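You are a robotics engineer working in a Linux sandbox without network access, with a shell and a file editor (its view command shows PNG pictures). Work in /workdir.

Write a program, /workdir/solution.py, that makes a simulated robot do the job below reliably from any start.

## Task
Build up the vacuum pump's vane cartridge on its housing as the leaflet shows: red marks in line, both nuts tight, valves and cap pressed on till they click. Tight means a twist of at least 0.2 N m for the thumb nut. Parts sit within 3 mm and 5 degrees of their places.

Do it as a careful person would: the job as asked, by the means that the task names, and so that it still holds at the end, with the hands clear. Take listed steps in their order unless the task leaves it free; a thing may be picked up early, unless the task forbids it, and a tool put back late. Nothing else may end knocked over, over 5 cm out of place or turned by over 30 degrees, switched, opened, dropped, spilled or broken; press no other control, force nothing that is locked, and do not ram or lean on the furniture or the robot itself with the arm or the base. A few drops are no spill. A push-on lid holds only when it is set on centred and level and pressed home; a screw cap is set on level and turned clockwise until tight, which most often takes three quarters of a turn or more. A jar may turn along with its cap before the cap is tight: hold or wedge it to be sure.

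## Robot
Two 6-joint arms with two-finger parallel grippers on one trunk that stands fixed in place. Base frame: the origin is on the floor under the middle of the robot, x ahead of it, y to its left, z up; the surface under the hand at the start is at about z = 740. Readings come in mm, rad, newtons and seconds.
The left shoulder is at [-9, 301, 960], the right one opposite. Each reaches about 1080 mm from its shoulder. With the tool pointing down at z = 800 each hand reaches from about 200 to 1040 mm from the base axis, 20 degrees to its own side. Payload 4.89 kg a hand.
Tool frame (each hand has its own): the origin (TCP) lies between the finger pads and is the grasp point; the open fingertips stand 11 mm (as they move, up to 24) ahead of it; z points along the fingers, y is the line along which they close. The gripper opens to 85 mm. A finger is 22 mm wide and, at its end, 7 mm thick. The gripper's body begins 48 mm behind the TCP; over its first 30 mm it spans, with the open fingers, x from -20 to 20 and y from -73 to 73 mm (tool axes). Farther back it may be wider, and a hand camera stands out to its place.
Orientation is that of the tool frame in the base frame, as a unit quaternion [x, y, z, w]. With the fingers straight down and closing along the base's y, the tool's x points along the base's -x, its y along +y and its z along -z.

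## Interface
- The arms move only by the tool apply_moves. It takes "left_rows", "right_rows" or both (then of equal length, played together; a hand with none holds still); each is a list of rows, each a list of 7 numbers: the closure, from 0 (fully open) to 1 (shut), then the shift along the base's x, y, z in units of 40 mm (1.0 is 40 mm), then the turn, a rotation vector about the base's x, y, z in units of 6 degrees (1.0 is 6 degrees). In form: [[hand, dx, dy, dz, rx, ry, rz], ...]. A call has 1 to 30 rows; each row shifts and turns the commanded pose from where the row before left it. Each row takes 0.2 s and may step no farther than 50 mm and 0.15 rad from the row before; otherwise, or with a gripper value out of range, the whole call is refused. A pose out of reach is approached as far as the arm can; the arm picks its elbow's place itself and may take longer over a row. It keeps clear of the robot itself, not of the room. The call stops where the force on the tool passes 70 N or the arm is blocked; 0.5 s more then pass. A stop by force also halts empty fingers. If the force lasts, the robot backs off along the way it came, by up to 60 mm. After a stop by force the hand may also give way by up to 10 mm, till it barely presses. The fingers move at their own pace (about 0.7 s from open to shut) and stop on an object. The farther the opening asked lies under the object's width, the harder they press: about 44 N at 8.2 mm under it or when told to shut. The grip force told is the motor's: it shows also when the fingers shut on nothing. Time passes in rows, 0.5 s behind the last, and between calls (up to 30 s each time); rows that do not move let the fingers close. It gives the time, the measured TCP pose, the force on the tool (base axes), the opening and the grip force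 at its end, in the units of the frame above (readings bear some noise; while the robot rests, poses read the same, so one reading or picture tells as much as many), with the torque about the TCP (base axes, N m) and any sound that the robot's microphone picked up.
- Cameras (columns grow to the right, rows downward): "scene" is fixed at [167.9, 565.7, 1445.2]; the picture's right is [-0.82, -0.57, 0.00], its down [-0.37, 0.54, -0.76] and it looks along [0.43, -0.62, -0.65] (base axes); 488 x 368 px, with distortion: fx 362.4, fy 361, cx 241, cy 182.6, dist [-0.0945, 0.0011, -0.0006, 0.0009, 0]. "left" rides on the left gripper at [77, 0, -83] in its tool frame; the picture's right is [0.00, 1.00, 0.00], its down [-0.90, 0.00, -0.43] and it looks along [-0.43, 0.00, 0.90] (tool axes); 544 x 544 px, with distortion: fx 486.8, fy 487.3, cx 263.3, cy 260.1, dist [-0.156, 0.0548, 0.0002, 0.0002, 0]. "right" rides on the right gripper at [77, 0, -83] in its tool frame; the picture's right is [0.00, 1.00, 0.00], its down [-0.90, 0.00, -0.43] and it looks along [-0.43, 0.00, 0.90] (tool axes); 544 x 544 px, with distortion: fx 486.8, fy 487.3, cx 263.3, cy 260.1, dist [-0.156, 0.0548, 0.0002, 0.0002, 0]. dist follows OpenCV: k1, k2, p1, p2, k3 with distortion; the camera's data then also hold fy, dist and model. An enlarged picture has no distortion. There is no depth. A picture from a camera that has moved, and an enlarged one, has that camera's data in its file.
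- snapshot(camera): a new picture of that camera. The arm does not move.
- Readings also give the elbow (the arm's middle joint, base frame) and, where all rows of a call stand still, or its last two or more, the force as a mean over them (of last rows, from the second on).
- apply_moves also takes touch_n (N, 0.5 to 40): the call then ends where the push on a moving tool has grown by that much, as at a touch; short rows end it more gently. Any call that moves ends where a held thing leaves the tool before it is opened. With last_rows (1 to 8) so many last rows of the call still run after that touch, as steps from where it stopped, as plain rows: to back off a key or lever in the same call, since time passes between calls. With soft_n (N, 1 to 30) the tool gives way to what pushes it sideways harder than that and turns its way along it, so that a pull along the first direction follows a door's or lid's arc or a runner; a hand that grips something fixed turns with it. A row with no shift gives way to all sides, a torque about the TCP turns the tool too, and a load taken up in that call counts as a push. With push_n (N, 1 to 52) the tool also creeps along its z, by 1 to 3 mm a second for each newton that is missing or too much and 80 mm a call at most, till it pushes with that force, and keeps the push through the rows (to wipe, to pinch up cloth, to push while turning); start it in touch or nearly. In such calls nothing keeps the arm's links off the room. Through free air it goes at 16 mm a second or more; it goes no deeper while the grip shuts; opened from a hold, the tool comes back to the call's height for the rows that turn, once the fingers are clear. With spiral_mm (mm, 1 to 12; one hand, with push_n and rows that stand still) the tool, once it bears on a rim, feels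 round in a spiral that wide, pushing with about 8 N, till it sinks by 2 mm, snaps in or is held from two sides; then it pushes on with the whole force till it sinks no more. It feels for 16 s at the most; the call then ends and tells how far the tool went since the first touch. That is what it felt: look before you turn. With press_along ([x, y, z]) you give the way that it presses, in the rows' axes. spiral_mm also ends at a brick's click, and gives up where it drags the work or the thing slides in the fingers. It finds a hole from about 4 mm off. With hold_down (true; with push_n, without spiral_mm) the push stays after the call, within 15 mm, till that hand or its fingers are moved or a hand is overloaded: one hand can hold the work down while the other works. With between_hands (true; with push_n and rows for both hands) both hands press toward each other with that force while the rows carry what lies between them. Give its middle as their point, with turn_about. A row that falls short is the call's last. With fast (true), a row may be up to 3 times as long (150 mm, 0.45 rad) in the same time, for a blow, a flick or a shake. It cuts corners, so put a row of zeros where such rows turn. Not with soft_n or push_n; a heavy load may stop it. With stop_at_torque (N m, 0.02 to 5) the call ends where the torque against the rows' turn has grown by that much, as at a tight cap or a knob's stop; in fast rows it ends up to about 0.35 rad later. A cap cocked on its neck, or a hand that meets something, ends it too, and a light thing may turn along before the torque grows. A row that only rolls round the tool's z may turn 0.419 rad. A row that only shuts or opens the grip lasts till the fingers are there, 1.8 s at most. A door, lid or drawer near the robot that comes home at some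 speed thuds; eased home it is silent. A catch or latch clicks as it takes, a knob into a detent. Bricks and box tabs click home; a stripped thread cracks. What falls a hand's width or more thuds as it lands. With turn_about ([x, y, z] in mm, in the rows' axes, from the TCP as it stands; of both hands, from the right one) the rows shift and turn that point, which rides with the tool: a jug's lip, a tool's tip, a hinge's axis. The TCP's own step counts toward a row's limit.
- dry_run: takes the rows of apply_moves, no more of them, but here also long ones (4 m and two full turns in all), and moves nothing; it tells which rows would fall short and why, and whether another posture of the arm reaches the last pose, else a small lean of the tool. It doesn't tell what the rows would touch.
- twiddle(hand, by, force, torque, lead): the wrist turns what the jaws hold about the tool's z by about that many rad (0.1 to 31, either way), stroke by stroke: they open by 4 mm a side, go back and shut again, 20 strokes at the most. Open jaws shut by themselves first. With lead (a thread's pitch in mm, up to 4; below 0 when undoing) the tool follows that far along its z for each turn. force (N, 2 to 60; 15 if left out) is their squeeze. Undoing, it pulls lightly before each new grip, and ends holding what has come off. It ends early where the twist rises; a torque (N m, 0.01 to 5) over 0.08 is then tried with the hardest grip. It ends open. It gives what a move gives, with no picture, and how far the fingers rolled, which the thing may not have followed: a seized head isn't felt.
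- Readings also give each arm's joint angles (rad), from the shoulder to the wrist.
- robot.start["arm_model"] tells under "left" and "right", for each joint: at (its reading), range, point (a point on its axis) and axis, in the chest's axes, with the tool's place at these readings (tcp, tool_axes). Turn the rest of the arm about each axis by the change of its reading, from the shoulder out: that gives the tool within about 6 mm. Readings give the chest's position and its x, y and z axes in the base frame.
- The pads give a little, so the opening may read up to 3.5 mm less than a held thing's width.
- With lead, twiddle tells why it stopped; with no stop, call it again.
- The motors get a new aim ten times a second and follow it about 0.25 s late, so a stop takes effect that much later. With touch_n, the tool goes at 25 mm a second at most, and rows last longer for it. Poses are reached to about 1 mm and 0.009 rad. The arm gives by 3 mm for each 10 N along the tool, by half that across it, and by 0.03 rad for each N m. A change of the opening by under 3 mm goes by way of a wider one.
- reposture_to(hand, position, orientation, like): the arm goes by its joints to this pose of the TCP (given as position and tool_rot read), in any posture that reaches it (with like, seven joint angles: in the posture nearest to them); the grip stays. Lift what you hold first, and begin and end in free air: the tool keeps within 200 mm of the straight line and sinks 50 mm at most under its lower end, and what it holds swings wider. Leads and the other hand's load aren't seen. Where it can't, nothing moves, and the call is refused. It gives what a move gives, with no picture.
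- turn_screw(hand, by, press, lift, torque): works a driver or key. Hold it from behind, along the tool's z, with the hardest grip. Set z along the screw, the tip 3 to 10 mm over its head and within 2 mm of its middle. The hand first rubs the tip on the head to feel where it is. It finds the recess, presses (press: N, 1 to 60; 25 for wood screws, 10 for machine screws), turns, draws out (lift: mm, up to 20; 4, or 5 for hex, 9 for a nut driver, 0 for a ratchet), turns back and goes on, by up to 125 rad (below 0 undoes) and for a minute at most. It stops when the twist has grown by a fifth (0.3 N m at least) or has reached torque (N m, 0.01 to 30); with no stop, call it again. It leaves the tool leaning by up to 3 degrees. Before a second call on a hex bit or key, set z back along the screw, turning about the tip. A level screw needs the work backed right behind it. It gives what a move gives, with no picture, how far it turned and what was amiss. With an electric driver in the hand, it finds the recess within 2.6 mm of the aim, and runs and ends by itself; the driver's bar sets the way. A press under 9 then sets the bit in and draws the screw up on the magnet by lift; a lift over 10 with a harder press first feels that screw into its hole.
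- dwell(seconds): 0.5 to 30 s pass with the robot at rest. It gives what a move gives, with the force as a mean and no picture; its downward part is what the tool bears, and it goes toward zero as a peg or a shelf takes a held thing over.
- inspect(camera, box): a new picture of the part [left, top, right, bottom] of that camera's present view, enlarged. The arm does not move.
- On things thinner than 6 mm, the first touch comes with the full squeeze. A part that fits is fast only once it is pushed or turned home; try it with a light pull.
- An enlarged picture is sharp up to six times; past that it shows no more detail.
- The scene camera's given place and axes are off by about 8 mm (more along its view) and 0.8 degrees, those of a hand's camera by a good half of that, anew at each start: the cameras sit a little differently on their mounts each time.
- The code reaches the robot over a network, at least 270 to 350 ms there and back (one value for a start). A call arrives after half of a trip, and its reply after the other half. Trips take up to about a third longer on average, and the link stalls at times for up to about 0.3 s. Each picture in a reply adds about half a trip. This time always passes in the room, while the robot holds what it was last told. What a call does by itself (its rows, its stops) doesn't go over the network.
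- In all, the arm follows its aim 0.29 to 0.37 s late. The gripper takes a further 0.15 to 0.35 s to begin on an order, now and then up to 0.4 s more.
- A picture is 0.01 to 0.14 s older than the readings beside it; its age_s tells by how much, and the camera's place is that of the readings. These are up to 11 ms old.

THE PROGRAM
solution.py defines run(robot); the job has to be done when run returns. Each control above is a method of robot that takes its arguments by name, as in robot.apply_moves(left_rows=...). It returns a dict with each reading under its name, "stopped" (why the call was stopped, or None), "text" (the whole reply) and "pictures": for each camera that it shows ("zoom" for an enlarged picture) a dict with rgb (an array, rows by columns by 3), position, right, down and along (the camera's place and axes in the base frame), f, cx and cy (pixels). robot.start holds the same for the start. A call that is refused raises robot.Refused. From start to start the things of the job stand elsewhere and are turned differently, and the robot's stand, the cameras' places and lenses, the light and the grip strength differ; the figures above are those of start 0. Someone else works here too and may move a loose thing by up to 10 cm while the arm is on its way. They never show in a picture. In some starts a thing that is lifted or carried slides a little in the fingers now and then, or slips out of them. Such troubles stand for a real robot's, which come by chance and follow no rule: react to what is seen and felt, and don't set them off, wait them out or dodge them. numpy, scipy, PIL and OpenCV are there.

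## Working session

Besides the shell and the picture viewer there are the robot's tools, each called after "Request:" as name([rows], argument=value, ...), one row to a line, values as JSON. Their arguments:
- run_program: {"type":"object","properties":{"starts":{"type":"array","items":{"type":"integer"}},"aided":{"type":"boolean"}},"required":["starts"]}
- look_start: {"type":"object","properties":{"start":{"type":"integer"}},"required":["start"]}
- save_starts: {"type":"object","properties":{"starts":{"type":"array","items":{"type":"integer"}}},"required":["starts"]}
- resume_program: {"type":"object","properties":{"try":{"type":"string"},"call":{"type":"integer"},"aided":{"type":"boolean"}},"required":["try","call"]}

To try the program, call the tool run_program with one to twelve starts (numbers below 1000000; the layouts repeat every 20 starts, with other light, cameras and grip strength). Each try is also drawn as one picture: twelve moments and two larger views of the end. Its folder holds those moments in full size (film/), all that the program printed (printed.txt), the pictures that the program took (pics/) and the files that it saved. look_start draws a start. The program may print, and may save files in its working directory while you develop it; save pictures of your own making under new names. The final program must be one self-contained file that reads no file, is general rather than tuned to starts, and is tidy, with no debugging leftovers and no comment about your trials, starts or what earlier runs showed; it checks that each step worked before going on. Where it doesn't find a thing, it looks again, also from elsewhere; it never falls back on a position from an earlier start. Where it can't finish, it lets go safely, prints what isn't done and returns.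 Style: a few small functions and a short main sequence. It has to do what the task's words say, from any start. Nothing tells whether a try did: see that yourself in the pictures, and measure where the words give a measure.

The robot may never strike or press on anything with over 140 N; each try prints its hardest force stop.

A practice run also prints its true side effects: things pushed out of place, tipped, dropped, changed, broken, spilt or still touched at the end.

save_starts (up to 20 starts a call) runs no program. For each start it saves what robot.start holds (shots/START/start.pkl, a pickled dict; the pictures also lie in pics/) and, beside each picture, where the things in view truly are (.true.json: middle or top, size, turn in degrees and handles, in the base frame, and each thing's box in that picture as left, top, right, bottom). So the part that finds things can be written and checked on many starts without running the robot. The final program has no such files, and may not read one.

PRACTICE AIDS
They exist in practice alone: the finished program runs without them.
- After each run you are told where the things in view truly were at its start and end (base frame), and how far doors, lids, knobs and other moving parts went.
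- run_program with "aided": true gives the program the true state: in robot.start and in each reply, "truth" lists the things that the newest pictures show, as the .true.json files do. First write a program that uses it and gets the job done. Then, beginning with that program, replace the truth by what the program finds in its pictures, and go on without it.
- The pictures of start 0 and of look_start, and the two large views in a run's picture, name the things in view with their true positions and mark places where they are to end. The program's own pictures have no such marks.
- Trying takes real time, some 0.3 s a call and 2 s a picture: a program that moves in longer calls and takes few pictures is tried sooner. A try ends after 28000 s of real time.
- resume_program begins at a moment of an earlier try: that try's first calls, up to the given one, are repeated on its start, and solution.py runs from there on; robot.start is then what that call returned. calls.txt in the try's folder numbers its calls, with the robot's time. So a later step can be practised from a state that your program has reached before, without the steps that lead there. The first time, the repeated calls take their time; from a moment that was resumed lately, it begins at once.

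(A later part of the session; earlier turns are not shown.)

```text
c550 1064s search shaft seal [] [] [v112] T:[([802.0, -173.0, 744.0], 0)]
c552 1069s search shaft seal [] [] [v113] T:[([802.0, -173.0, 744.0], 0)]
c554 1073s search shaft seal [] [] [v114] T:[([802.0, -173.0, 744.0], 0)]
c556 1077s search shaft seal [] [] [v115] T:[([802.0, -173.0, 744.0], 0)]
c558 1081s search shaft seal [] [] [v116] T:[([802.0, -173.0, 744.0], 0)]
c560 1086s search shaft seal [] [] [v117] T:[([802.0, -173.0, 744.0], 0)]
c562 1091s search shaft seal [] [] [v118] T:[([802.0, -173.0, 744.0], 0)]
c564 1095s search shaft seal [] [] [v119] T:[([802.0, -173.0, 744.0], 0)]
c567 1101s search shaft seal [] [] [v120] T:[([802.0, -173.0, 744.0], 0)]
c569 1103s search shaft seal [] [] [v121] T:[([802.0, -173.0, 744.0], 0)]
c571 1105s search shaft seal [] [] [v122] T:[([802.0, -173.0, 744.0], 0)]
c573 1108s search shaft seal [] [] [v123] T:[([802.0, -173.0, 744.0], 0)]
c575 1110s search shaft seal [] [] [v124] T:[([802.0, -173.0, 744.0], 0)]
c577 1112s search shaft seal [] [] [v125] T:[([802.0, -173.0, 744.0], 0)]
c579 1114s search shaft seal [] [] [v126] T:[([802.0, -173.0, 744.0], 0)]
c581 1116s search shaft seal [] [] [v127] T:[([802.0, -173.0, 744.0], 0)]
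c581 1116s RESULT shaft seal MISSING 246 [([802.0, -173.0, 744.0], 0)] 
c583 1120s cpu 362.43 
............................................................................................................................................................................................................................................................................................................................................................................................................................................................................................................................................................................................................................................................................................................................................................................................................................................................................................................................................................................................................................................................................................................................................

start 125: the program ran to its end; ended at 1391 s after 522 calls; force stops 0; side effects: none; picture: runs/017_start125/film.png
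truly, at the start (base frame, mm): shaft seal middle [625.0, -279.0, 744.0], turned 165.0 degrees; tall rotor middle [519.0, 7.0, 752.0], turned -121.0 degrees; tall stator middle [631.0, 125.0, 752.0], turned -7.0 degrees; tall vane middle [728.0, -206.0, 764.0], turned -90.0 degrees; tall vane middle [728.0, -242.0, 764.0], turned -90.0 degrees; short rotor middle [612.0, -72.0, 748.0], turned 9.0 degrees; short stator middle [440.0, -101.0, 748.0], turned -138.0 degrees; short vane middle [603.0, -442.0, 748.0], turned -41.0 degrees; short vane middle [490.0, -384.0, 748.0], turned -5.0 degrees; middle plate middle [745.0, 113.0, 745.0], turned -75.0 degrees; end cover middle [546.0, -163.0, 749.0], turned 96.0 degrees; dowel pin middle [764.0, -224.0, 794.0], turned -90.0 degrees; spacer collar middle [577.0, -11.0, 745.0], turned -177.0 degrees; dowel pin middle [764.0, -296.0, 794.0], turned -90.0 degrees; spacer collar middle [617.0, -209.0, 745.0], turned 32.0 degrees; thumb nut middle [917.0, -351.0, 747.0], turned -124.0 degrees
truly, at the end (base frame, mm): shaft seal middle [638.0, -314.0, 744.0], turned -160.0 degrees; tall stator middle [631.0, 125.0, 752.0], turned -7.0 degrees; tall vane middle [734.0, -196.0, 759.0], turned -22.0 degrees; tall vane middle [447.0, -224.0, 752.0], turned -79.0 degrees; short rotor middle [612.0, -72.0, 748.0], turned 9.0 degrees; short stator middle [440.0, -101.0, 748.0], turned -138.0 degrees; short vane middle [490.0, -384.0, 748.0], turned -5.0 degrees; middle plate middle [745.0, 113.0, 745.0], turned -75.0 degrees; end cover middle [549.0, -150.0, 749.0], turned 113.0 degrees; dowel pin middle [764.0, -224.0, 794.0], turned -90.0 degrees; dowel pin middle [764.0, -296.0, 794.0], turned -90.0 degrees; spacer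 collar middle [617.0, -209.0, 745.0], turned 32.0 degrees; thumb nut middle [917.0, -351.0, 747.0], turned -124.0 degrees; exhaust valve middle [548.0, -359.0, 746.0], turned -139.0 degrees; thumb nut middle [826.0, -312.0, 747.0], turned -153.0 degrees; exhaust valve middle [514.0, -278.0, 746.0], turned 105.0 degrees
25.,  739.]), 0.7)] [] [v118] T:[([734.0, -196.0, 759.0], 90), ([447.0, -224.0, 752.0], 0)]
c508 1353s search tall vane [((6.25, 1.95, 0.5, 23.6), array([ 446., -225.,  739.]), 0.7)] [] [v119] T:[([734.0, -196.0, 759.0], 90), ([447.0, -224.0, 752.0], 0)]
c509 1353s search tall vane [((6.25, 1.95, 0.5, 23.6), array([ 446., -225.,  739.]), 0.7)] [v120] T:[([734.0, -196.0, 759.0], 90), ([447.0, -224.0, 752.0], 0)]
c511 1358s search tall vane [((6.25, 1.95, 0.5, 23.6), array([ 446., -225.,  739.]), 0.79)] [] [v121] T:[([734.0, -196.0, 759.0], 90), ([447.0, -224.0, 752.0], 0)]
c513 1364s search tall vane [((6.25, 1.95, 0.5, 23.6), array([ 446., -225.,  739.]), 0.79)] [] [v122] T:[([734.0, -196.0, 759.0], 90), ([447.0, -224.0, 752.0], 0)]
c514 1364s search tall vane [((6.25, 1.95, 0.5, 23.6), array([ 446., -225.,  739.]), 0.79), ((11.8, 1.95, 0.5, 12.5), array([ 736., -197.,  756.]), 0.57)] [v123] T:[([734.0, -196.0, 759.0], 90), ([447.0, -224.0, 752.0], 0)]
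c520 1380s postures [(15, 0.55, 52), (77, 0.87, 0), (44, 0.74, 64)] 
c520 1380s colour [0.84, 1.0, 1.0] 1.00 
c520 1380s examined tall vane [ 736.1  -197.34  762.45] 8 3.90 [ 733.65 -196.1   758.15] 0 1.07 [e520] T:[([734.0, -196.0, 759.0], 90), ([447.0, -224.0, 752.0], 0)]
the tall vane is no longer there
c520 1380s RESULT tall vane TIMEOUT 524 [([734.0, -196.0, 759.0], 90), ([447.0, -224.0, 752.0], 0)] 
c522 1391s cpu 353.57 
............................................................................................................................................................................................................................................................................................................................................................................................................................................................................................................................................................................................................................................................................................................................................................................................................................................................................................................................................................................................................................................................................................................................................

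start 126: the program ran to its end; ended at 1225 s after 486 calls; force stops 0; side effects: none; picture: runs/017_start126/film.png
truly, at the start (base frame, mm): shaft seal middle [662.0, -268.0, 744.0], turned 11.0 degrees; tall rotor middle [806.0, 231.0, 752.0], turned -76.0 degrees; tall stator middle [498.0, 202.0, 752.0], turned 66.0 degrees; tall vane middle [728.0, -206.0, 764.0], turned -90.0 degrees; tall vane middle [728.0, -242.0, 764.0], turned -90.0 degrees; short rotor middle [623.0, -6.0, 748.0], turned 110.0 degrees; short stator middle [736.0, 308.0, 748.0], turned 8.0 degrees; short vane middle [792.0, -10.0, 748.0], turned 79.0 degrees; short vane middle [556.0, -74.0, 748.0], turned -109.0 degrees; middle plate middle [638.0, 153.0, 745.0], turned 121.0 degrees; end cover middle [502.0, 47.0, 749.0], turned -162.0 degrees; dowel pin middle [764.0, -224.0, 794.0], turned -90.0 degrees; spacer collar middle [583.0, -247.0, 745.0], turned -106.0 degrees; dowel pin middle [764.0, -296.0, 794.0], turned -90.0 degrees; spacer collar middle [582.0, -154.0, 745.0], turned 104.0 degrees; thumb nut middle [605.0, -287.0, 747.0], turned 95.0 degrees
truly, at the end (base frame, mm): shaft seal middle [660.0, -267.0, 744.0], turned 28.0 degrees; tall rotor middle [818.0, 228.0, 752.0], turned -68.0 degrees; tall stator middle [498.0, 202.0, 752.0], turned 66.0 degrees; tall vane middle [721.0, -169.0, 742.0], turned -88.0 degrees; tall vane middle [726.0, -242.0, 764.0], turned -90.0 degrees; short rotor middle [621.0, -6.0, 748.0], turned 118.0 degrees; short stator middle [736.0, 308.0, 748.0], turned 8.0 degrees; short vane middle [792.0, -10.0, 748.0], turned 79.0 degrees; short vane middle [556.0, -73.0, 748.0], turned -92.0 degrees; middle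 plate middle [638.0, 153.0, 745.0], turned 121.0 degrees; end cover middle [506.0, 60.0, 749.0], turned -159.0 degrees; dowel pin middle [764.0, -224.0, 794.0], turned 126.0 degrees; spacer collar middle [583.0, -247.0, 745.0], turned -106.0 degrees; dowel pin middle [764.0, -296.0, 794.0], turned -90.0 degrees; spacer collar middle [581.0, -154.0, 745.0], turned 102.0 degrees; thumb nut middle [605.0, -287.0, 747.0], turned 95.0 degrees
1, 0)] 
c453 1118s colour [0.86, 0.98, 0.99] 0.24 
c453 1118s examined dowel pin [ 760.23 -236.34  759.18] 8 5.00 [ 760.11 -236.46  759.18] 0 0.72 [e453] T:[([760.0, -236.0, 759.0], 90), ([764.0, -296.0, 794.0], 0)]
c453 1118s plan (42.0, 2.5, 0.5, 5.0) [ 760.11 -236.46  756.68] 25.46 right plain (np.float64(90.0), np.float64(-255.0)) 
c457 1140s gripped 4.70 room 6.00 grip [36.    0.   24.35] 0 18.00 slip [0.2  0.58 0.17] 
c460 1150s lowered -0.50 
c468 1168s postures [(-8, 0.36, 0), (95, 0.83, 0)] 
c468 1168s colour [0.95, 0.69, 0.89] 0.95 
c468 1168s examined dowel pin [ 460.83 -149.81  742.18] 8 5.00 [ 460.35 -149.85  742.18] 0 1.01 [e468] T:[([460.0, -150.0, 742.0], 90), ([764.0, -296.0, 794.0], 0)]
c468 1168s plan (42.0, 2.5, 0.5, 5.0) [ 460.35 -149.85  739.68] -90.31 right turn direct 
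c472 1188s gripped 4.70 room 6.00 grip [-17.54   0.    50.15] 42 18.00 slip [ 0.38 -0.76 -0.3 ] 
c472 1188s could go in directly 
c475 1198s in hand 4.70 [-0.14  0.68 -0.2 ] [-0.83 -0.28 -0.29] 0.53 [v75]
c477 1205s off by [-0.53  0.24 -0.09] [ 0.02 -0.12  0.1 ] 
c478 1208s lowered 0.35 
c482 1216s plan (2.5, 2.5, 2.5, 84.0) [ 763.56 -223.5   752.08] 139.94 right plain direct 
c484 1219s look dowel pin 84.00 right [ 763.56 -223.5   752.08] [ 1.15 -0.86  0.  ] 0.56 [v76]
c484 1219s RESULT dowel pin OK 186 [([764.0, -224.0, 794.0], 180), ([764.0, -296.0, 794.0], 0)] 
c486 1225s cpu 340.07 
............................................................................................................................................................................................................................................................................................................................................................................................................................................................................................................................................................................................................................................................................................................................................................................................................................................................................................................................................................................................................................................................................................................................................

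start 128: the program ran to its end; ended at 1279 s after 491 calls; force stops 0; side effects: none; picture: runs/017_start128/film.png
truly, at the start (base frame, mm): shaft seal middle [531.0, -244.0, 744.0], turned -42.0 degrees; tall rotor middle [903.0, 222.0, 752.0], turned -56.0 degrees; tall stator middle [516.0, 145.0, 752.0], turned -138.0 degrees; tall vane middle [728.0, -206.0, 764.0], turned -90.0 degrees; tall vane middle [728.0, -242.0, 764.0], turned -90.0 degrees; short rotor middle [779.0, -44.0, 748.0], turned -112.0 degrees; short stator middle [672.0, 106.0, 748.0], turned -19.0 degrees; short vane middle [593.0, -135.0, 748.0], turned -91.0 degrees; short vane middle [657.0, -147.0, 748.0], turned -154.0 degrees; middle plate middle [529.0, 259.0, 745.0], turned -7.0 degrees; end cover middle [410.0, -285.0, 749.0], turned -123.0 degrees; dowel pin middle [764.0, -224.0, 794.0], turned -90.0 degrees; spacer collar middle [599.0, -92.0, 745.0], turned 93.0 degrees; dowel pin middle [764.0, -296.0, 794.0], turned -90.0 degrees; spacer collar middle [681.0, -201.0, 745.0], turned 18.0 degrees; thumb nut middle [805.0, -135.0, 747.0], turned 107.0 degrees
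truly, at the end (base frame, mm): shaft seal middle [562.0, -215.0, 744.0], turned -49.0 degrees; tall rotor middle [903.0, 222.0, 752.0], turned -56.0 degrees; tall stator middle [516.0, 145.0, 752.0], turned -138.0 degrees; tall vane middle [747.0, -241.0, 759.0], turned -34.0 degrees; short rotor middle [491.0, -150.0, 748.0], turned -71.0 degrees; short stator middle [672.0, 106.0, 748.0], turned -19.0 degrees; short vane middle [611.0, -285.0, 748.0], turned -90.0 degrees; short vane middle [657.0, -147.0, 748.0], turned -154.0 degrees; middle plate middle [529.0, 259.0, 745.0], turned -7.0 degrees; end cover middle [410.0, -285.0, 749.0], turned -123.0 degrees; dowel pin middle [764.0, -224.0, 794.0], turned -90.0 degrees; spacer collar middle [599.0, -92.0, 745.0], turned 93.0 degrees; dowel pin middle [764.0, -296.0, 794.0], turned -90.0 degrees; spacer collar middle [681.0, -201.0, 745.0], turned 18.0 degrees; thumb nut middle [805.0, -135.0, 747.0], turned 107.0 degrees; exhaust valve middle [668.0, -350.0, 746.0], turned 16.0 degrees
s search tall vane [((6.25, 1.95, 0.5, 23.6), array([519., -61., 740.]), 0.72)] [] [v100] T:[([747.0, -241.0, 759.0], 90)]
c479 1252s search tall vane [((6.25, 1.95, 0.5, 23.6), array([519., -61., 740.]), 0.72)] [v101] T:[([747.0, -241.0, 759.0], 90)]
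c481 1258s search tall vane [((6.25, 1.95, 0.5, 23.6), array([520., -61., 740.]), 0.75)] [] [v102] T:[([520.0, -61.0, 752.0], 0), ([747.0, -241.0, 759.0], 90)]
c482 1258s search tall vane [((6.25, 1.95, 0.5, 23.6), array([520., -61., 740.]), 0.75)] [v103] T:[([520.0, -61.0, 752.0], 0), ([747.0, -241.0, 759.0], 90)]
c484 1264s search tall vane [((6.25, 1.95, 0.5, 23.6), array([520., -61., 740.]), 0.75)] [] [v104] T:[([747.0, -241.0, 759.0], 90)]
c485 1264s search tall vane [((6.25, 1.95, 0.5, 23.6), array([520., -61., 740.]), 0.75)] [v105] T:[([747.0, -241.0, 759.0], 90)]
c486 1264s search tall vane [((6.25, 1.95, 0.5, 23.6), array([520., -61., 740.]), 0.75)] [v106] T:[([747.0, -241.0, 759.0], 90)]
c488 1271s search tall vane [((6.25, 1.95, 0.5, 23.6), array([520., -61., 740.]), 0.75)] [] [v107] T:[([520.0, -61.0, 752.0], 0), ([747.0, -241.0, 759.0], 90)]
c489 1271s search tall vane [((6.25, 1.95, 0.5, 23.6), array([520., -61., 740.]), 0.75)] [v108] T:[([520.0, -61.0, 752.0], 0), ([747.0, -241.0, 759.0], 90)]
c489 1271s RESULT tall vane MISSING 449 [([520.0, -61.0, 752.0], 0), ([747.0, -241.0, 759.0], 90)] 
c491 1279s cpu 314.07 
............................................................................................................................................................................................................................................................................................................................................................................................................................................................................................................................................................................................................................................................................................................................................................................................................................................................................................................................................................................................................................................................................................................................................

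start 131: the program ran to its end; ended at 1395 s after 511 calls; force stops 2, the hardest at 70 N; side effects: none; picture: runs/017_start131/film.png
truly, at the start (base frame, mm): shaft seal middle [538.0, -449.0, 744.0], turned 35.0 degrees; tall rotor middle [796.0, -46.0, 752.0], turned -93.0 degrees; tall stator middle [479.0, -192.0, 752.0], turned -85.0 degrees; tall vane middle [728.0, -256.0, 764.0], turned -90.0 degrees; tall vane middle [728.0, -292.0, 764.0], turned -90.0 degrees; short rotor middle [713.0, 25.0, 748.0], turned -94.0 degrees; short stator middle [539.0, 70.0, 748.0], turned -170.0 degrees; short vane middle [643.0, -43.0, 748.0], turned -37.0 degrees; short vane middle [854.0, -367.0, 748.0], turned 140.0 degrees; middle plate middle [621.0, 195.0, 745.0], turned 120.0 degrees; end cover middle [614.0, -144.0, 749.0], turned 169.0 degrees; dowel pin middle [764.0, -274.0, 794.0], turned -90.0 degrees; spacer collar middle [779.0, -189.0, 745.0], turned -149.0 degrees; dowel pin middle [764.0, -346.0, 794.0], turned -90.0 degrees; spacer collar middle [697.0, -360.0, 745.0], turned -148.0 degrees; thumb nut middle [740.0, -479.0, 747.0], turned -150.0 degrees
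truly, at the end (base frame, mm): shaft seal middle [538.0, -449.0, 744.0], turned 35.0 degrees; tall rotor middle [797.0, -56.0, 752.0], turned -89.0 degrees; tall stator middle [479.0, -192.0, 752.0], turned -85.0 degrees; tall vane middle [727.0, -293.0, 759.0], turned -66.0 degrees; short rotor middle [714.0, 22.0, 748.0], turned -98.0 degrees; short stator middle [539.0, 70.0, 748.0], turned -170.0 degrees; short vane middle [643.0, -43.0, 748.0], turned -37.0 degrees; short vane middle [854.0, -367.0, 748.0], turned 140.0 degrees; middle plate middle [621.0, 195.0, 745.0], turned 120.0 degrees; end cover middle [614.0, -146.0, 749.0], turned 171.0 degrees; dowel pin middle [763.0, -273.0, 794.0], turned 15.0 degrees; spacer collar middle [779.0, -189.0, 745.0], turned -149.0 degrees; dowel pin middle [764.0, -346.0, 794.0], turned -90.0 degrees; spacer collar middle [697.0, -360.0, 745.0], turned -148.0 degrees; thumb nut middle [675.0, -427.0, 747.0], turned -176.0 degrees; exhaust valve middle [580.0, -206.0, 746.0], turned 51.0 degrees
 [] [v81] T:[([550.0, -34.0, 752.0], 0)]
c498 1364s search tall vane [((6.25, 1.95, 0.5, 23.6), array([550., -35., 740.]), 0.89)] [] [v82] T:[([550.0, -34.0, 752.0], 0), ([727.0, -293.0, 759.0], 90)]
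c500 1368s search tall vane [((6.25, 1.95, 0.5, 23.6), array([550., -35., 740.]), 0.89)] [] [v83] T:[([550.0, -34.0, 752.0], 0), ([727.0, -293.0, 759.0], 90)]
c501 1368s search tall vane [((6.25, 1.95, 0.5, 23.6), array([550., -35., 740.]), 0.89)] [v84] T:[([727.0, -293.0, 759.0], 90)]
c503 1374s search tall vane [((6.25, 1.95, 0.5, 23.6), array([550., -35., 740.]), 0.75)] [] [v85] T:[([550.0, -34.0, 752.0], 0), ([727.0, -293.0, 759.0], 90)]
c505 1379s search tall vane [((6.25, 1.95, 0.5, 23.6), array([550., -35., 740.]), 0.75)] [] [v86] T:[([550.0, -34.0, 752.0], 0), ([727.0, -293.0, 759.0], 90)]
c506 1379s search tall vane [((6.25, 1.95, 0.5, 23.6), array([550., -35., 740.]), 0.75)] [v87] T:[([550.0, -34.0, 752.0], 0), ([727.0, -293.0, 759.0], 90)]
c508 1386s search tall vane [((6.25, 1.95, 0.5, 23.6), array([550., -35., 740.]), 0.75)] [] [v88] T:[([550.0, -34.0, 752.0], 0), ([727.0, -293.0, 759.0], 90)]
c509 1386s search tall vane [((6.25, 1.95, 0.5, 23.6), array([550., -35., 740.]), 0.75)] [v89] T:[([550.0, -34.0, 752.0], 0), ([727.0, -293.0, 759.0], 90)]
c509 1386s RESULT tall vane MISSING 372 [([550.0, -34.0, 752.0], 0), ([727.0, -293.0, 759.0], 90)] 
c511 1395s cpu 387.68 
............................................................................................................................................................................................................................................................................................................................................................................................................................................................................................................................................................................................................................................................................................................................................................................................................................................................................................................................................................................................................................................................................................................................................

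start 134: the program ran to its end; ended at 1445 s after 605 calls; force stops 0; side effects: none; picture: runs/017_start134/film.png
truly, at the start (base frame, mm): shaft seal middle [602.0, -333.0, 744.0], turned 58.0 degrees; tall rotor middle [680.0, 61.0, 752.0], turned 68.0 degrees; tall stator middle [574.0, 27.0, 752.0], turned 11.0 degrees; tall vane middle [728.0, -306.0, 764.0], turned -90.0 degrees; tall vane middle [728.0, -342.0, 764.0], turned -90.0 degrees; short rotor middle [742.0, 58.0, 748.0], turned 110.0 degrees; short stator middle [722.0, -37.0, 748.0], turned 92.0 degrees; short vane middle [594.0, -282.0, 748.0], turned -15.0 degrees; short vane middle [639.0, -111.0, 748.0], turned 104.0 degrees; middle plate middle [730.0, 158.0, 745.0], turned 37.0 degrees; end cover middle [504.0, -85.0, 749.0], turned 163.0 degrees; spacer collar middle [548.0, -395.0, 745.0], turned -176.0 degrees; dowel pin middle [764.0, -396.0, 794.0], turned -90.0 degrees; spacer collar middle [551.0, -310.0, 745.0], turned 84.0 degrees; thumb nut middle [624.0, -402.0, 747.0], turned 11.0 degrees; exhaust valve middle [566.0, -158.0, 746.0], turned 142.0 degrees
truly, at the end (base frame, mm): shaft seal middle [602.0, -333.0, 744.0], turned 58.0 degrees; tall rotor middle [673.0, 52.0, 752.0], turned 81.0 degrees; tall stator middle [574.0, 27.0, 752.0], turned 11.0 degrees; tall vane middle [737.0, -311.0, 763.0], turned 160.0 degrees; tall vane middle [752.0, -346.0, 759.0], turned 95.0 degrees; short rotor middle [759.0, 56.0, 748.0], turned 124.0 degrees; short stator middle [722.0, -37.0, 748.0], turned 92.0 degrees; short vane middle [596.0, -280.0, 748.0], turned -15.0 degrees; short vane middle [636.0, -109.0, 748.0], turned 104.0 degrees;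 middle plate middle [730.0, 158.0, 745.0], turned 37.0 degrees; end cover middle [501.0, -84.0, 749.0], turned 171.0 degrees; spacer collar middle [548.0, -395.0, 745.0], turned -176.0 degrees; dowel pin middle [764.0, -396.0, 794.0], turned -90.0 degrees; spacer collar middle [551.0, -310.0, 745.0], turned 84.0 degrees; thumb nut middle [624.0, -402.0, 747.0], turned 11.0 degrees; exhaust valve middle [566.0, -158.0, 746.0], turned 142.0 degrees
([737.0, -311.0, 763.0], 90), ([752.0, -346.0, 759.0], 90)]
c584 1395s search tall vane [] [[607.0, -333.0, 744.0]] [v174] T:[([737.0, -311.0, 763.0], 90), ([752.0, -346.0, 759.0], 90)]
c586 1395s search tall vane [] [v175] T:[([737.0, -311.0, 763.0], 90), ([752.0, -346.0, 759.0], 90)]
c588 1402s search tall vane [] [] [v176] T:[([737.0, -311.0, 763.0], 90), ([752.0, -346.0, 759.0], 90)]
c589 1402s search tall vane [] [v177] T:[([737.0, -311.0, 763.0], 90), ([752.0, -346.0, 759.0], 90)]
c591 1408s search tall vane [] [] [v178] T:[([737.0, -311.0, 763.0], 90), ([752.0, -346.0, 759.0], 90)]
c592 1408s search tall vane [] [v179] T:[([737.0, -311.0, 763.0], 90), ([752.0, -346.0, 759.0], 90)]
c594 1414s search tall vane [] [] [v180] T:[]
c595 1414s search tall vane [] [v181] T:[]
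c597 1421s search tall vane [] [] [v182] T:[]
c599 1427s search tall vane [((6.25, 1.95, 0.5, 23.6), array([ 727., -306.,  751.]), 0.9)] [[751.0, -346.0, 759.0], [745.0, -313.0, 759.0]] [v183] T:[([737.0, -311.0, 763.0], 90), ([752.0, -346.0, 759.0], 90)]
c601 1434s plan (6.25, 1.95, 0.5, 23.6) [ 727.38 -305.59  751.46] -89.86 right plain direct 
c603 1439s look tall vane 23.60 right [ 727.38 -305.59  751.46] [ 1.08 -0.91  0.  ] 0.18 [v184]
the tall vane is not where it seemed to be
c603 1439s RESULT tall vane TIMEOUT 611 [([737.0, -311.0, 763.0], 90), ([752.0, -346.0, 759.0], 90)] 
c605 1444s cpu 425.16 
............................................................................................................................................................................................................................................................................................................................................................................................................................................................................................................................................................................................................................................................................................................................................................................................................................................................................................................................................................................................................................................................................................................................................

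start 136: the program ran to its end; ended at 1393 s after 456 calls; force stops 0; side effects: none; picture: runs/017_start136/film.png
truly, at the start (base frame, mm): shaft seal middle [596.0, -224.0, 744.0], turned -13.0 degrees; tall rotor middle [776.0, 227.0, 752.0], turned 18.0 degrees; tall stator middle [690.0, -123.0, 752.0], turned -69.0 degrees; tall vane middle [828.0, -206.0, 764.0], turned -90.0 degrees; tall vane middle [828.0, -242.0, 764.0], turned -90.0 degrees; short rotor middle [571.0, 30.0, 748.0], turned -85.0 degrees; short stator middle [660.0, 134.0, 748.0], turned -118.0 degrees; short vane middle [662.0, -222.0, 748.0], turned 155.0 degrees; short vane middle [898.0, -128.0, 748.0], turned 6.0 degrees; middle plate middle [779.0, 65.0, 745.0], turned 77.0 degrees; end cover middle [559.0, -98.0, 749.0], turned -124.0 degrees; dowel pin middle [864.0, -224.0, 794.0], turned -90.0 degrees; spacer collar middle [676.0, -260.0, 745.0], turned -167.0 degrees; dowel pin middle [864.0, -296.0, 794.0], turned -90.0 degrees; spacer collar middle [929.0, -355.0, 745.0], turned 162.0 degrees; thumb nut middle [646.0, 44.0, 747.0], turned 140.0 degrees
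truly, at the end (base frame, mm): shaft seal middle [596.0, -224.0, 744.0], turned -13.0 degrees; tall rotor middle [776.0, 227.0, 752.0], turned 18.0 degrees; tall stator middle [690.0, -123.0, 752.0], turned -69.0 degrees; tall vane middle [531.0, 120.0, 752.0], turned -50.0 degrees; tall vane middle [828.0, -242.0, 764.0], turned -90.0 degrees; short rotor middle [571.0, 30.0, 748.0], turned -85.0 degrees; short stator middle [660.0, 134.0, 748.0], turned -118.0 degrees; short vane middle [517.0, -210.0, 748.0], turned 100.0 degrees; short vane middle [898.0, -128.0, 748.0], turned 6.0 degrees; middle plate middle [779.0, 65.0, 745.0], turned 77.0 degrees; end cover middle [559.0, -98.0, 749.0], turned -124.0 degrees; dowel pin middle [892.0, -197.0, 755.0], turned 89.0 degrees; spacer collar middle [676.0, -260.0, 745.0], turned -167.0 degrees; dowel pin middle [864.0, -296.0, 794.0], turned -90.0 degrees; spacer collar middle [929.0, -355.0, 745.0], turned 162.0 degrees; thumb nut middle [646.0, 44.0, 747.0], turned 140.0 degrees
, -296.,  752.]), 1.0)] [] [v60] T:[([892.0, -197.0, 755.0], 71), ([864.0, -296.0, 794.0], 0)]
c436 1323s search dowel pin [((2.5, 2.5, 2.5, 84.0), array([ 864., -296.,  752.]), 1.0)] [v61] T:[([892.0, -197.0, 755.0], 71), ([864.0, -296.0, 794.0], 0)]
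c442 1340s postures [(-2, 0.39, 49), (52, 0.68, 19)] 
c442 1340s colour [0.85, 0.99, 0.93] 0.54 
c442 1340s examined dowel pin [ 863.63 -223.87  794.38] 29.00 5.00 [ 892.04 -197.44  754.92] 19 0.77 [e442] T:[([892.0, -197.0, 755.0], 71), ([864.0, -296.0, 794.0], 0)]
c444 1354s search dowel pin [((2.5, 2.5, 2.5, 84.0), array([ 864., -296.,  752.]), 1.0)] [] [v62] T:[([892.0, -197.0, 755.0], 71), ([864.0, -296.0, 794.0], 0)]
c446 1359s search dowel pin [((2.5, 2.5, 2.5, 84.0), array([ 864., -296.,  752.]), 1.0)] [[645.0, 45.0, 745.0]] [v63] T:[([892.0, -197.0, 755.0], 71), ([864.0, -296.0, 794.0], 0)]
c448 1359s search dowel pin [((2.5, 2.5, 2.5, 84.0), array([ 864., -296.,  752.]), 1.0)] [v64] T:[([892.0, -197.0, 755.0], 71), ([864.0, -296.0, 794.0], 0)]
c454 1376s postures [(-16, 0.37, 21), (-6, 0.3, 0)] 
c454 1376s colour [0.53, 0.58, 0.66] 0.00 
c454 1376s examined dowel pin [645.8   45.99 744.98] 29.00 5.00 [675.8  109.63 758.48] 0 0.00 [e454] T:[([892.0, -197.0, 755.0], 71), ([864.0, -296.0, 794.0], 0)]
c454 1376s RESULT dowel pin MISSING 751 [([892.0, -197.0, 755.0], 71), ([864.0, -296.0, 794.0], 0)] 
c456 1393s cpu 502.79 
............................................................................................................................................................................................................................................................................................................................................................................................................................................................................................................................................................................................................................................................................................................................................................................................................................................................................................................................................................................................................................................................................................................................................

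start 137: the program ran to its end; ended at 1088 s after 415 calls; force stops 0; side effects: none; picture: runs/017_start137/film.png
truly, at the start (base frame, mm): shaft seal middle [517.0, -179.0, 744.0], turned -140.0 degrees; tall rotor middle [588.0, 203.0, 752.0], turned 68.0 degrees; tall stator middle [556.0, 107.0, 752.0], turned 118.0 degrees; tall vane middle [728.0, -206.0, 764.0], turned -90.0 degrees; tall vane middle [728.0, -242.0, 764.0], turned -90.0 degrees; short rotor middle [733.0, 271.0, 748.0], turned 142.0 degrees; short stator middle [655.0, 77.0, 748.0], turned 86.0 degrees; short vane middle [728.0, -136.0, 748.0], turned -73.0 degrees; short vane middle [625.0, -211.0, 748.0], turned -25.0 degrees; middle plate middle [924.0, 216.0, 745.0], turned 3.0 degrees; end cover middle [578.0, -46.0, 749.0], turned 94.0 degrees; dowel pin middle [764.0, -224.0, 794.0], turned -90.0 degrees; spacer collar middle [665.0, -282.0, 745.0], turned 45.0 degrees; dowel pin middle [764.0, -296.0, 794.0], turned -90.0 degrees; spacer collar middle [602.0, -294.0, 745.0], turned -131.0 degrees; thumb nut middle [375.0, -295.0, 747.0], turned 64.0 degrees
truly, at the end (base frame, mm): shaft seal middle [517.0, -179.0, 744.0], turned -140.0 degrees; tall rotor middle [586.0, 209.0, 752.0], turned 89.0 degrees; tall stator middle [556.0, 107.0, 752.0], turned 118.0 degrees; tall vane middle [719.0, -143.0, 746.0], turned -171.0 degrees; short rotor middle [733.0, 271.0, 748.0], turned 142.0 degrees; short stator middle [655.0, 77.0, 748.0], turned 86.0 degrees; short vane middle [723.0, -137.0, 748.0], turned -83.0 degrees; short vane middle [624.0, -211.0, 748.0], turned -25.0 degrees; middle plate middle [924.0, 216.0, 745.0], turned 3.0 degrees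; end cover middle [581.0, -38.0, 749.0], turned 96.0 degrees; spacer collar middle [664.0, -281.0, 745.0], turned 64.0 degrees; dowel pin middle [764.0, -296.0, 794.0], turned -90.0 degrees; spacer collar middle [602.0, -294.0, 745.0], turned -131.0 degrees; thumb nut middle [375.0, -295.0, 747.0], turned 64.0 degrees; exhaust valve middle [511.0, -78.0, 746.0], turned 57.0 degrees; thumb nut middle [651.0, -438.0, 747.0], turned -83.0 degrees
9] 0.83 
c388 1016s examined bearing cap [461.01   0.14 745.96] 8 12 [463.01   1.53 745.96] 0 1.11 [e388] T:[]
c388 1016s plan (12.15, 12.15, 12.15, 12) [463.01   1.53 739.96] 69.07 right plain direct 
c390 1028s look bearing cap 12 right [463.01   1.53 739.96] [-0.22  0.24  0.  ] 0.83 [v73]
c390 1028s RESULT bearing cap OK 156 [] 
c391 1030s == step 0 shaft seal 
c391 1030s == TEST tall rotor 
c394 1037s plan (17.7, 17.7, 17.7, 23.8) [587.89 202.51 739.96] 67.84 left plain direct 
c396 1041s look tall rotor 23.80 left [587.89 202.51 739.96] [0.51 0.35 0.  ] 0.76 [v74]
c400 1048s gripped 35.20 room 6.00 grip [ 0.    0.   34.93] 0 48.40 slip [-0.32 -0.64  0.46] 
c401 1050s   ! apply_moves  [('heard', 'thud')] 
c401 1050s DROPPED tall rotor 3 [589.  203.7 914.9] 
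c405 1056s search tall rotor [((17.7, 17.7, 17.7, 23.8), array([585., 209., 740.]), 0.86)] [] [v75] T:[([586.0, 209.0, 752.0], 0)]
c411 1070s postures [(116, 0.82, 0), (-28, 0.16, 0)] 
c411 1070s colour [0.69, 0.69, 0.69] 0.69 
c411 1070s examined tall rotor [585.16 208.88 751.86] 8 23.80 [585.65 209.01 751.86] 0 0.91 [e411] T:[([586.0, 209.0, 752.0], 0)]
c411 1070s plan (17.7, 17.7, 17.7, 23.8) [585.65 209.01 739.96] 88.77 left plain direct 
c413 1082s look tall rotor 23.80 left [585.65 209.01 739.96] [ 0.56 -0.24  0.  ] 0.78 [v76]
c413 1082s RESULT tall rotor OK 52 [([586.0, 209.0, 752.0], 0)] 
c415 1088s cpu 296.59 
............................................................................................................................................................................................................................................................................................................................................................................................................................................................................................................................................................................................................................................................................................................................................................................................................................................................................................................................................................................................................................................................................................................................................

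start 138: the program ran to its end; ended at 1069 s after 377 calls; force stops 0; side effects: none; picture: runs/017_start138/film.png
truly, at the start (base frame, mm): shaft seal middle [578.0, -449.0, 744.0], turned 147.0 degrees; tall rotor middle [683.0, 130.0, 752.0], turned 30.0 degrees; tall stator middle [750.0, 41.0, 752.0], turned 171.0 degrees; tall vane middle [728.0, -256.0, 764.0], turned -90.0 degrees; tall vane middle [728.0, -292.0, 764.0], turned -90.0 degrees; short rotor middle [555.0, 134.0, 748.0], turned 113.0 degrees; short stator middle [483.0, -75.0, 748.0], turned -99.0 degrees; short vane middle [517.0, -194.0, 748.0], turned 174.0 degrees; short vane middle [682.0, -119.0, 760.0], turned -63.0 degrees; middle plate middle [786.0, 277.0, 745.0], turned 7.0 degrees; end cover middle [384.0, -22.0, 749.0], turned 91.0 degrees; dowel pin middle [764.0, -274.0, 794.0], turned -90.0 degrees; spacer collar middle [569.0, -266.0, 745.0], turned 137.0 degrees; dowel pin middle [764.0, -346.0, 794.0], turned -90.0 degrees; spacer collar middle [780.0, -183.0, 745.0], turned -118.0 degrees; thumb nut middle [425.0, -231.0, 747.0], turned 51.0 degrees
truly, at the end (base frame, mm): shaft seal middle [578.0, -449.0, 744.0], turned 147.0 degrees; tall rotor middle [684.0, 130.0, 752.0], turned 33.0 degrees; tall stator middle [750.0, 41.0, 752.0], turned 171.0 degrees; tall vane middle [597.0, -18.0, 752.0], turned 120.0 degrees; short rotor middle [555.0, 134.0, 748.0], turned 113.0 degrees; short stator middle [483.0, -75.0, 748.0], turned -99.0 degrees; short vane middle [516.0, -195.0, 748.0], turned 175.0 degrees; short vane middle [682.0, -119.0, 760.0], turned -63.0 degrees; middle plate middle [786.0, 277.0, 745.0], turned 7.0 degrees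; end cover middle [384.0, -22.0, 749.0], turned 91.0 degrees; spacer collar middle [569.0, -269.0, 745.0], turned 110.0 degrees; dowel pin middle [764.0, -346.0, 794.0], turned -90.0 degrees; spacer collar middle [780.0, -183.0, 745.0], turned -118.0 degrees; thumb nut middle [425.0, -231.0, 747.0], turned 51.0 degrees; exhaust valve middle [684.0, -226.0, 746.0], turned -117.0 degrees; thumb nut middle [819.0, -338.0, 747.0], turned 22.0 degrees
([592.0, -21.0, 742.0], 90), ([728.0, -292.0, 764.0], 0)]
c352 980s postures [(11, 0.54, 47), (76, 0.89, 0), (41, 0.76, 58)] 
c352 980s colour [1.0, 1.0, 1.0] 1.00 
c352 980s examined tall vane [589.36 -21.07 744.89] 11.12 3.90 [591.48 -21.08 741.84] 0 1.09 [e352] T:[([592.0, -21.0, 742.0], 90), ([728.0, -292.0, 764.0], 0)]
c358 1002s postures [(13, 0.55, 51), (79, 0.89, 0), (43, 0.81, 69)] 
c358 1002s colour [1.0, 1.0, 1.0] 1.00 
c358 1002s examined tall vane [591.48 -21.08 741.84] 8 3.90 [591.49 -20.86 741.84] 0 1.09 [e358] T:[([592.0, -21.0, 742.0], 90), ([728.0, -292.0, 764.0], 0)]
c358 1002s plan (11.8, 6.25, 0.5, 3.9) [591.49 -20.86 739.89] 22.46 right turn (np.float64(-90.0), np.float64(-120.0)) 
c362 1020s gripped 12.80 room 6.00 grip [ 4.38  0.   30.56] 42 25.50 slip [-0.33  0.77  0.02] 
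c365 1032s lowered 0.45 
c373 1050s postures [(69, 0.88, 0), (-8, 0.35, 48), (11, 0.54, 40)] 
c373 1050s colour [1.0, 1.0, 1.0] 1.00 
c373 1050s examined tall vane [595.84 -19.66 751.69] 8 23.60 [596.64 -17.44 751.69] 0 1.08 [e373] T:[([597.0, -18.0, 752.0], 0), ([728.0, -292.0, 764.0], 0)]
c373 1050s plan (6.25, 1.95, 0.5, 23.6) [596.64 -17.44 739.89] 122.02 right plain direct 
c375 1063s look tall vane 23.60 right [596.64 -17.44 739.89] [ 0.36 -0.57  0.  ] 0.81 [v28]
c375 1063s RESULT tall vane OK 119 [([597.0, -18.0, 752.0], 0), ([728.0, -292.0, 764.0], 0)] 
c377 1069s cpu 300.36 
............................................................................................................................................................................................................................................................................................................................................................................................................................................................................................................................................................................................................................................................................................................................................................................................................................................................................................................................................................................................................................................................................................................................................

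start 139: the program ran to its end; ended at 1148 s after 425 calls; force stops 0; side effects: none; picture: runs/017_start139/film.png
truly, at the start (base frame, mm): shaft seal middle [623.0, -274.0, 744.0], turned -107.0 degrees; tall rotor middle [684.0, 23.0, 752.0], turned 159.0 degrees; tall stator middle [450.0, 91.0, 752.0], turned -20.0 degrees; tall vane middle [728.0, -256.0, 764.0], turned -90.0 degrees; tall vane middle [728.0, -292.0, 764.0], turned -90.0 degrees; short rotor middle [684.0, 111.0, 748.0], turned -88.0 degrees; short stator middle [584.0, 36.0, 748.0], turned -172.0 degrees; short vane middle [618.0, -326.0, 748.0], turned -69.0 degrees; short vane middle [757.0, -466.0, 748.0], turned -28.0 degrees; middle plate middle [719.0, 269.0, 745.0], turned 175.0 degrees; end cover middle [615.0, -73.0, 749.0], turned -32.0 degrees; dowel pin middle [764.0, -274.0, 794.0], turned -90.0 degrees; spacer collar middle [445.0, -237.0, 745.0], turned -68.0 degrees; dowel pin middle [764.0, -346.0, 794.0], turned -90.0 degrees; spacer collar middle [564.0, -300.0, 745.0], turned 145.0 degrees; thumb nut middle [446.0, -337.0, 747.0], turned -142.0 degrees
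truly, at the end (base frame, mm): 
1064s   ! apply_moves  [('heard', 'thud')] 
c395 1064s DROPPED spacer collar 3 [ 564.4 -299.7  906.8] 
c399 1070s search spacer collar [((8, 8, 8, 10), array([ 444., -237.,  739.]), 0.67), ((8, 8, 8, 10), array([ 607., -302.,  739.]), 0.52)] [[608.0, -302.0, 744.0]] [v117] T:[([445.0, -237.0, 745.0], 0), ([607.0, -302.0, 747.0], 90)]
c405 1084s postures [(-11, 0.28, 0), (84, 0.77, 2)] 
c405 1084s colour [0.75, 1.0, 1.0] 1.00 
c405 1084s examined spacer collar [ 607.26 -301.73  744.39] 8 16 [ 606.92 -301.59  747.6 ] 2 0.97 [e405] T:[([445.0, -237.0, 745.0], 0), ([607.0, -302.0, 747.0], 90)]
c405 1084s plan (5.0, 8, 0.5, 16) [ 606.66 -301.57  739.6 ] -4.78 right turn (np.float64(90.0), np.float64(-165.0)) 
c410 1103s gripped 15.00 room 1.87 grip [ 7.96  0.   28.54] 42 29.00 slip [-0.11  0.32  0.65] 
c413 1114s lowered -0.33 
c421 1132s postures [(137, 0.93, 0), (9, 0.42, 2)] 
c421 1132s colour [1.0, 1.0, 0.29] 1.00 
c421 1132s examined spacer collar [ 551.07 -199.47  744.39] 8 10 [ 551.09 -199.28  744.39] 0 1.13 [e421] T:[([445.0, -237.0, 745.0], 0), ([551.0, -200.0, 750.0], 178)]
c421 1132s plan (8, 8, 8, 10) [ 551.09 -199.28  739.39] -71.27 right plain direct 
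c423 1142s look spacer collar 10 right [ 551.09 -199.28  739.39] [ 0.61 -0.49  0.  ] 0.85 [v118]
c423 1142s RESULT spacer collar OK 92 [([445.0, -237.0, 745.0], 0), ([551.0, -200.0, 750.0], 178)] 
c425 1147s cpu 506.05 
............................................................................................................................................................................................................................................................................................................................................................................................................................................................................................................................................................................................................................................................................................................................................................................................................................................................................................................................................................................................................................................................................................................................................
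```

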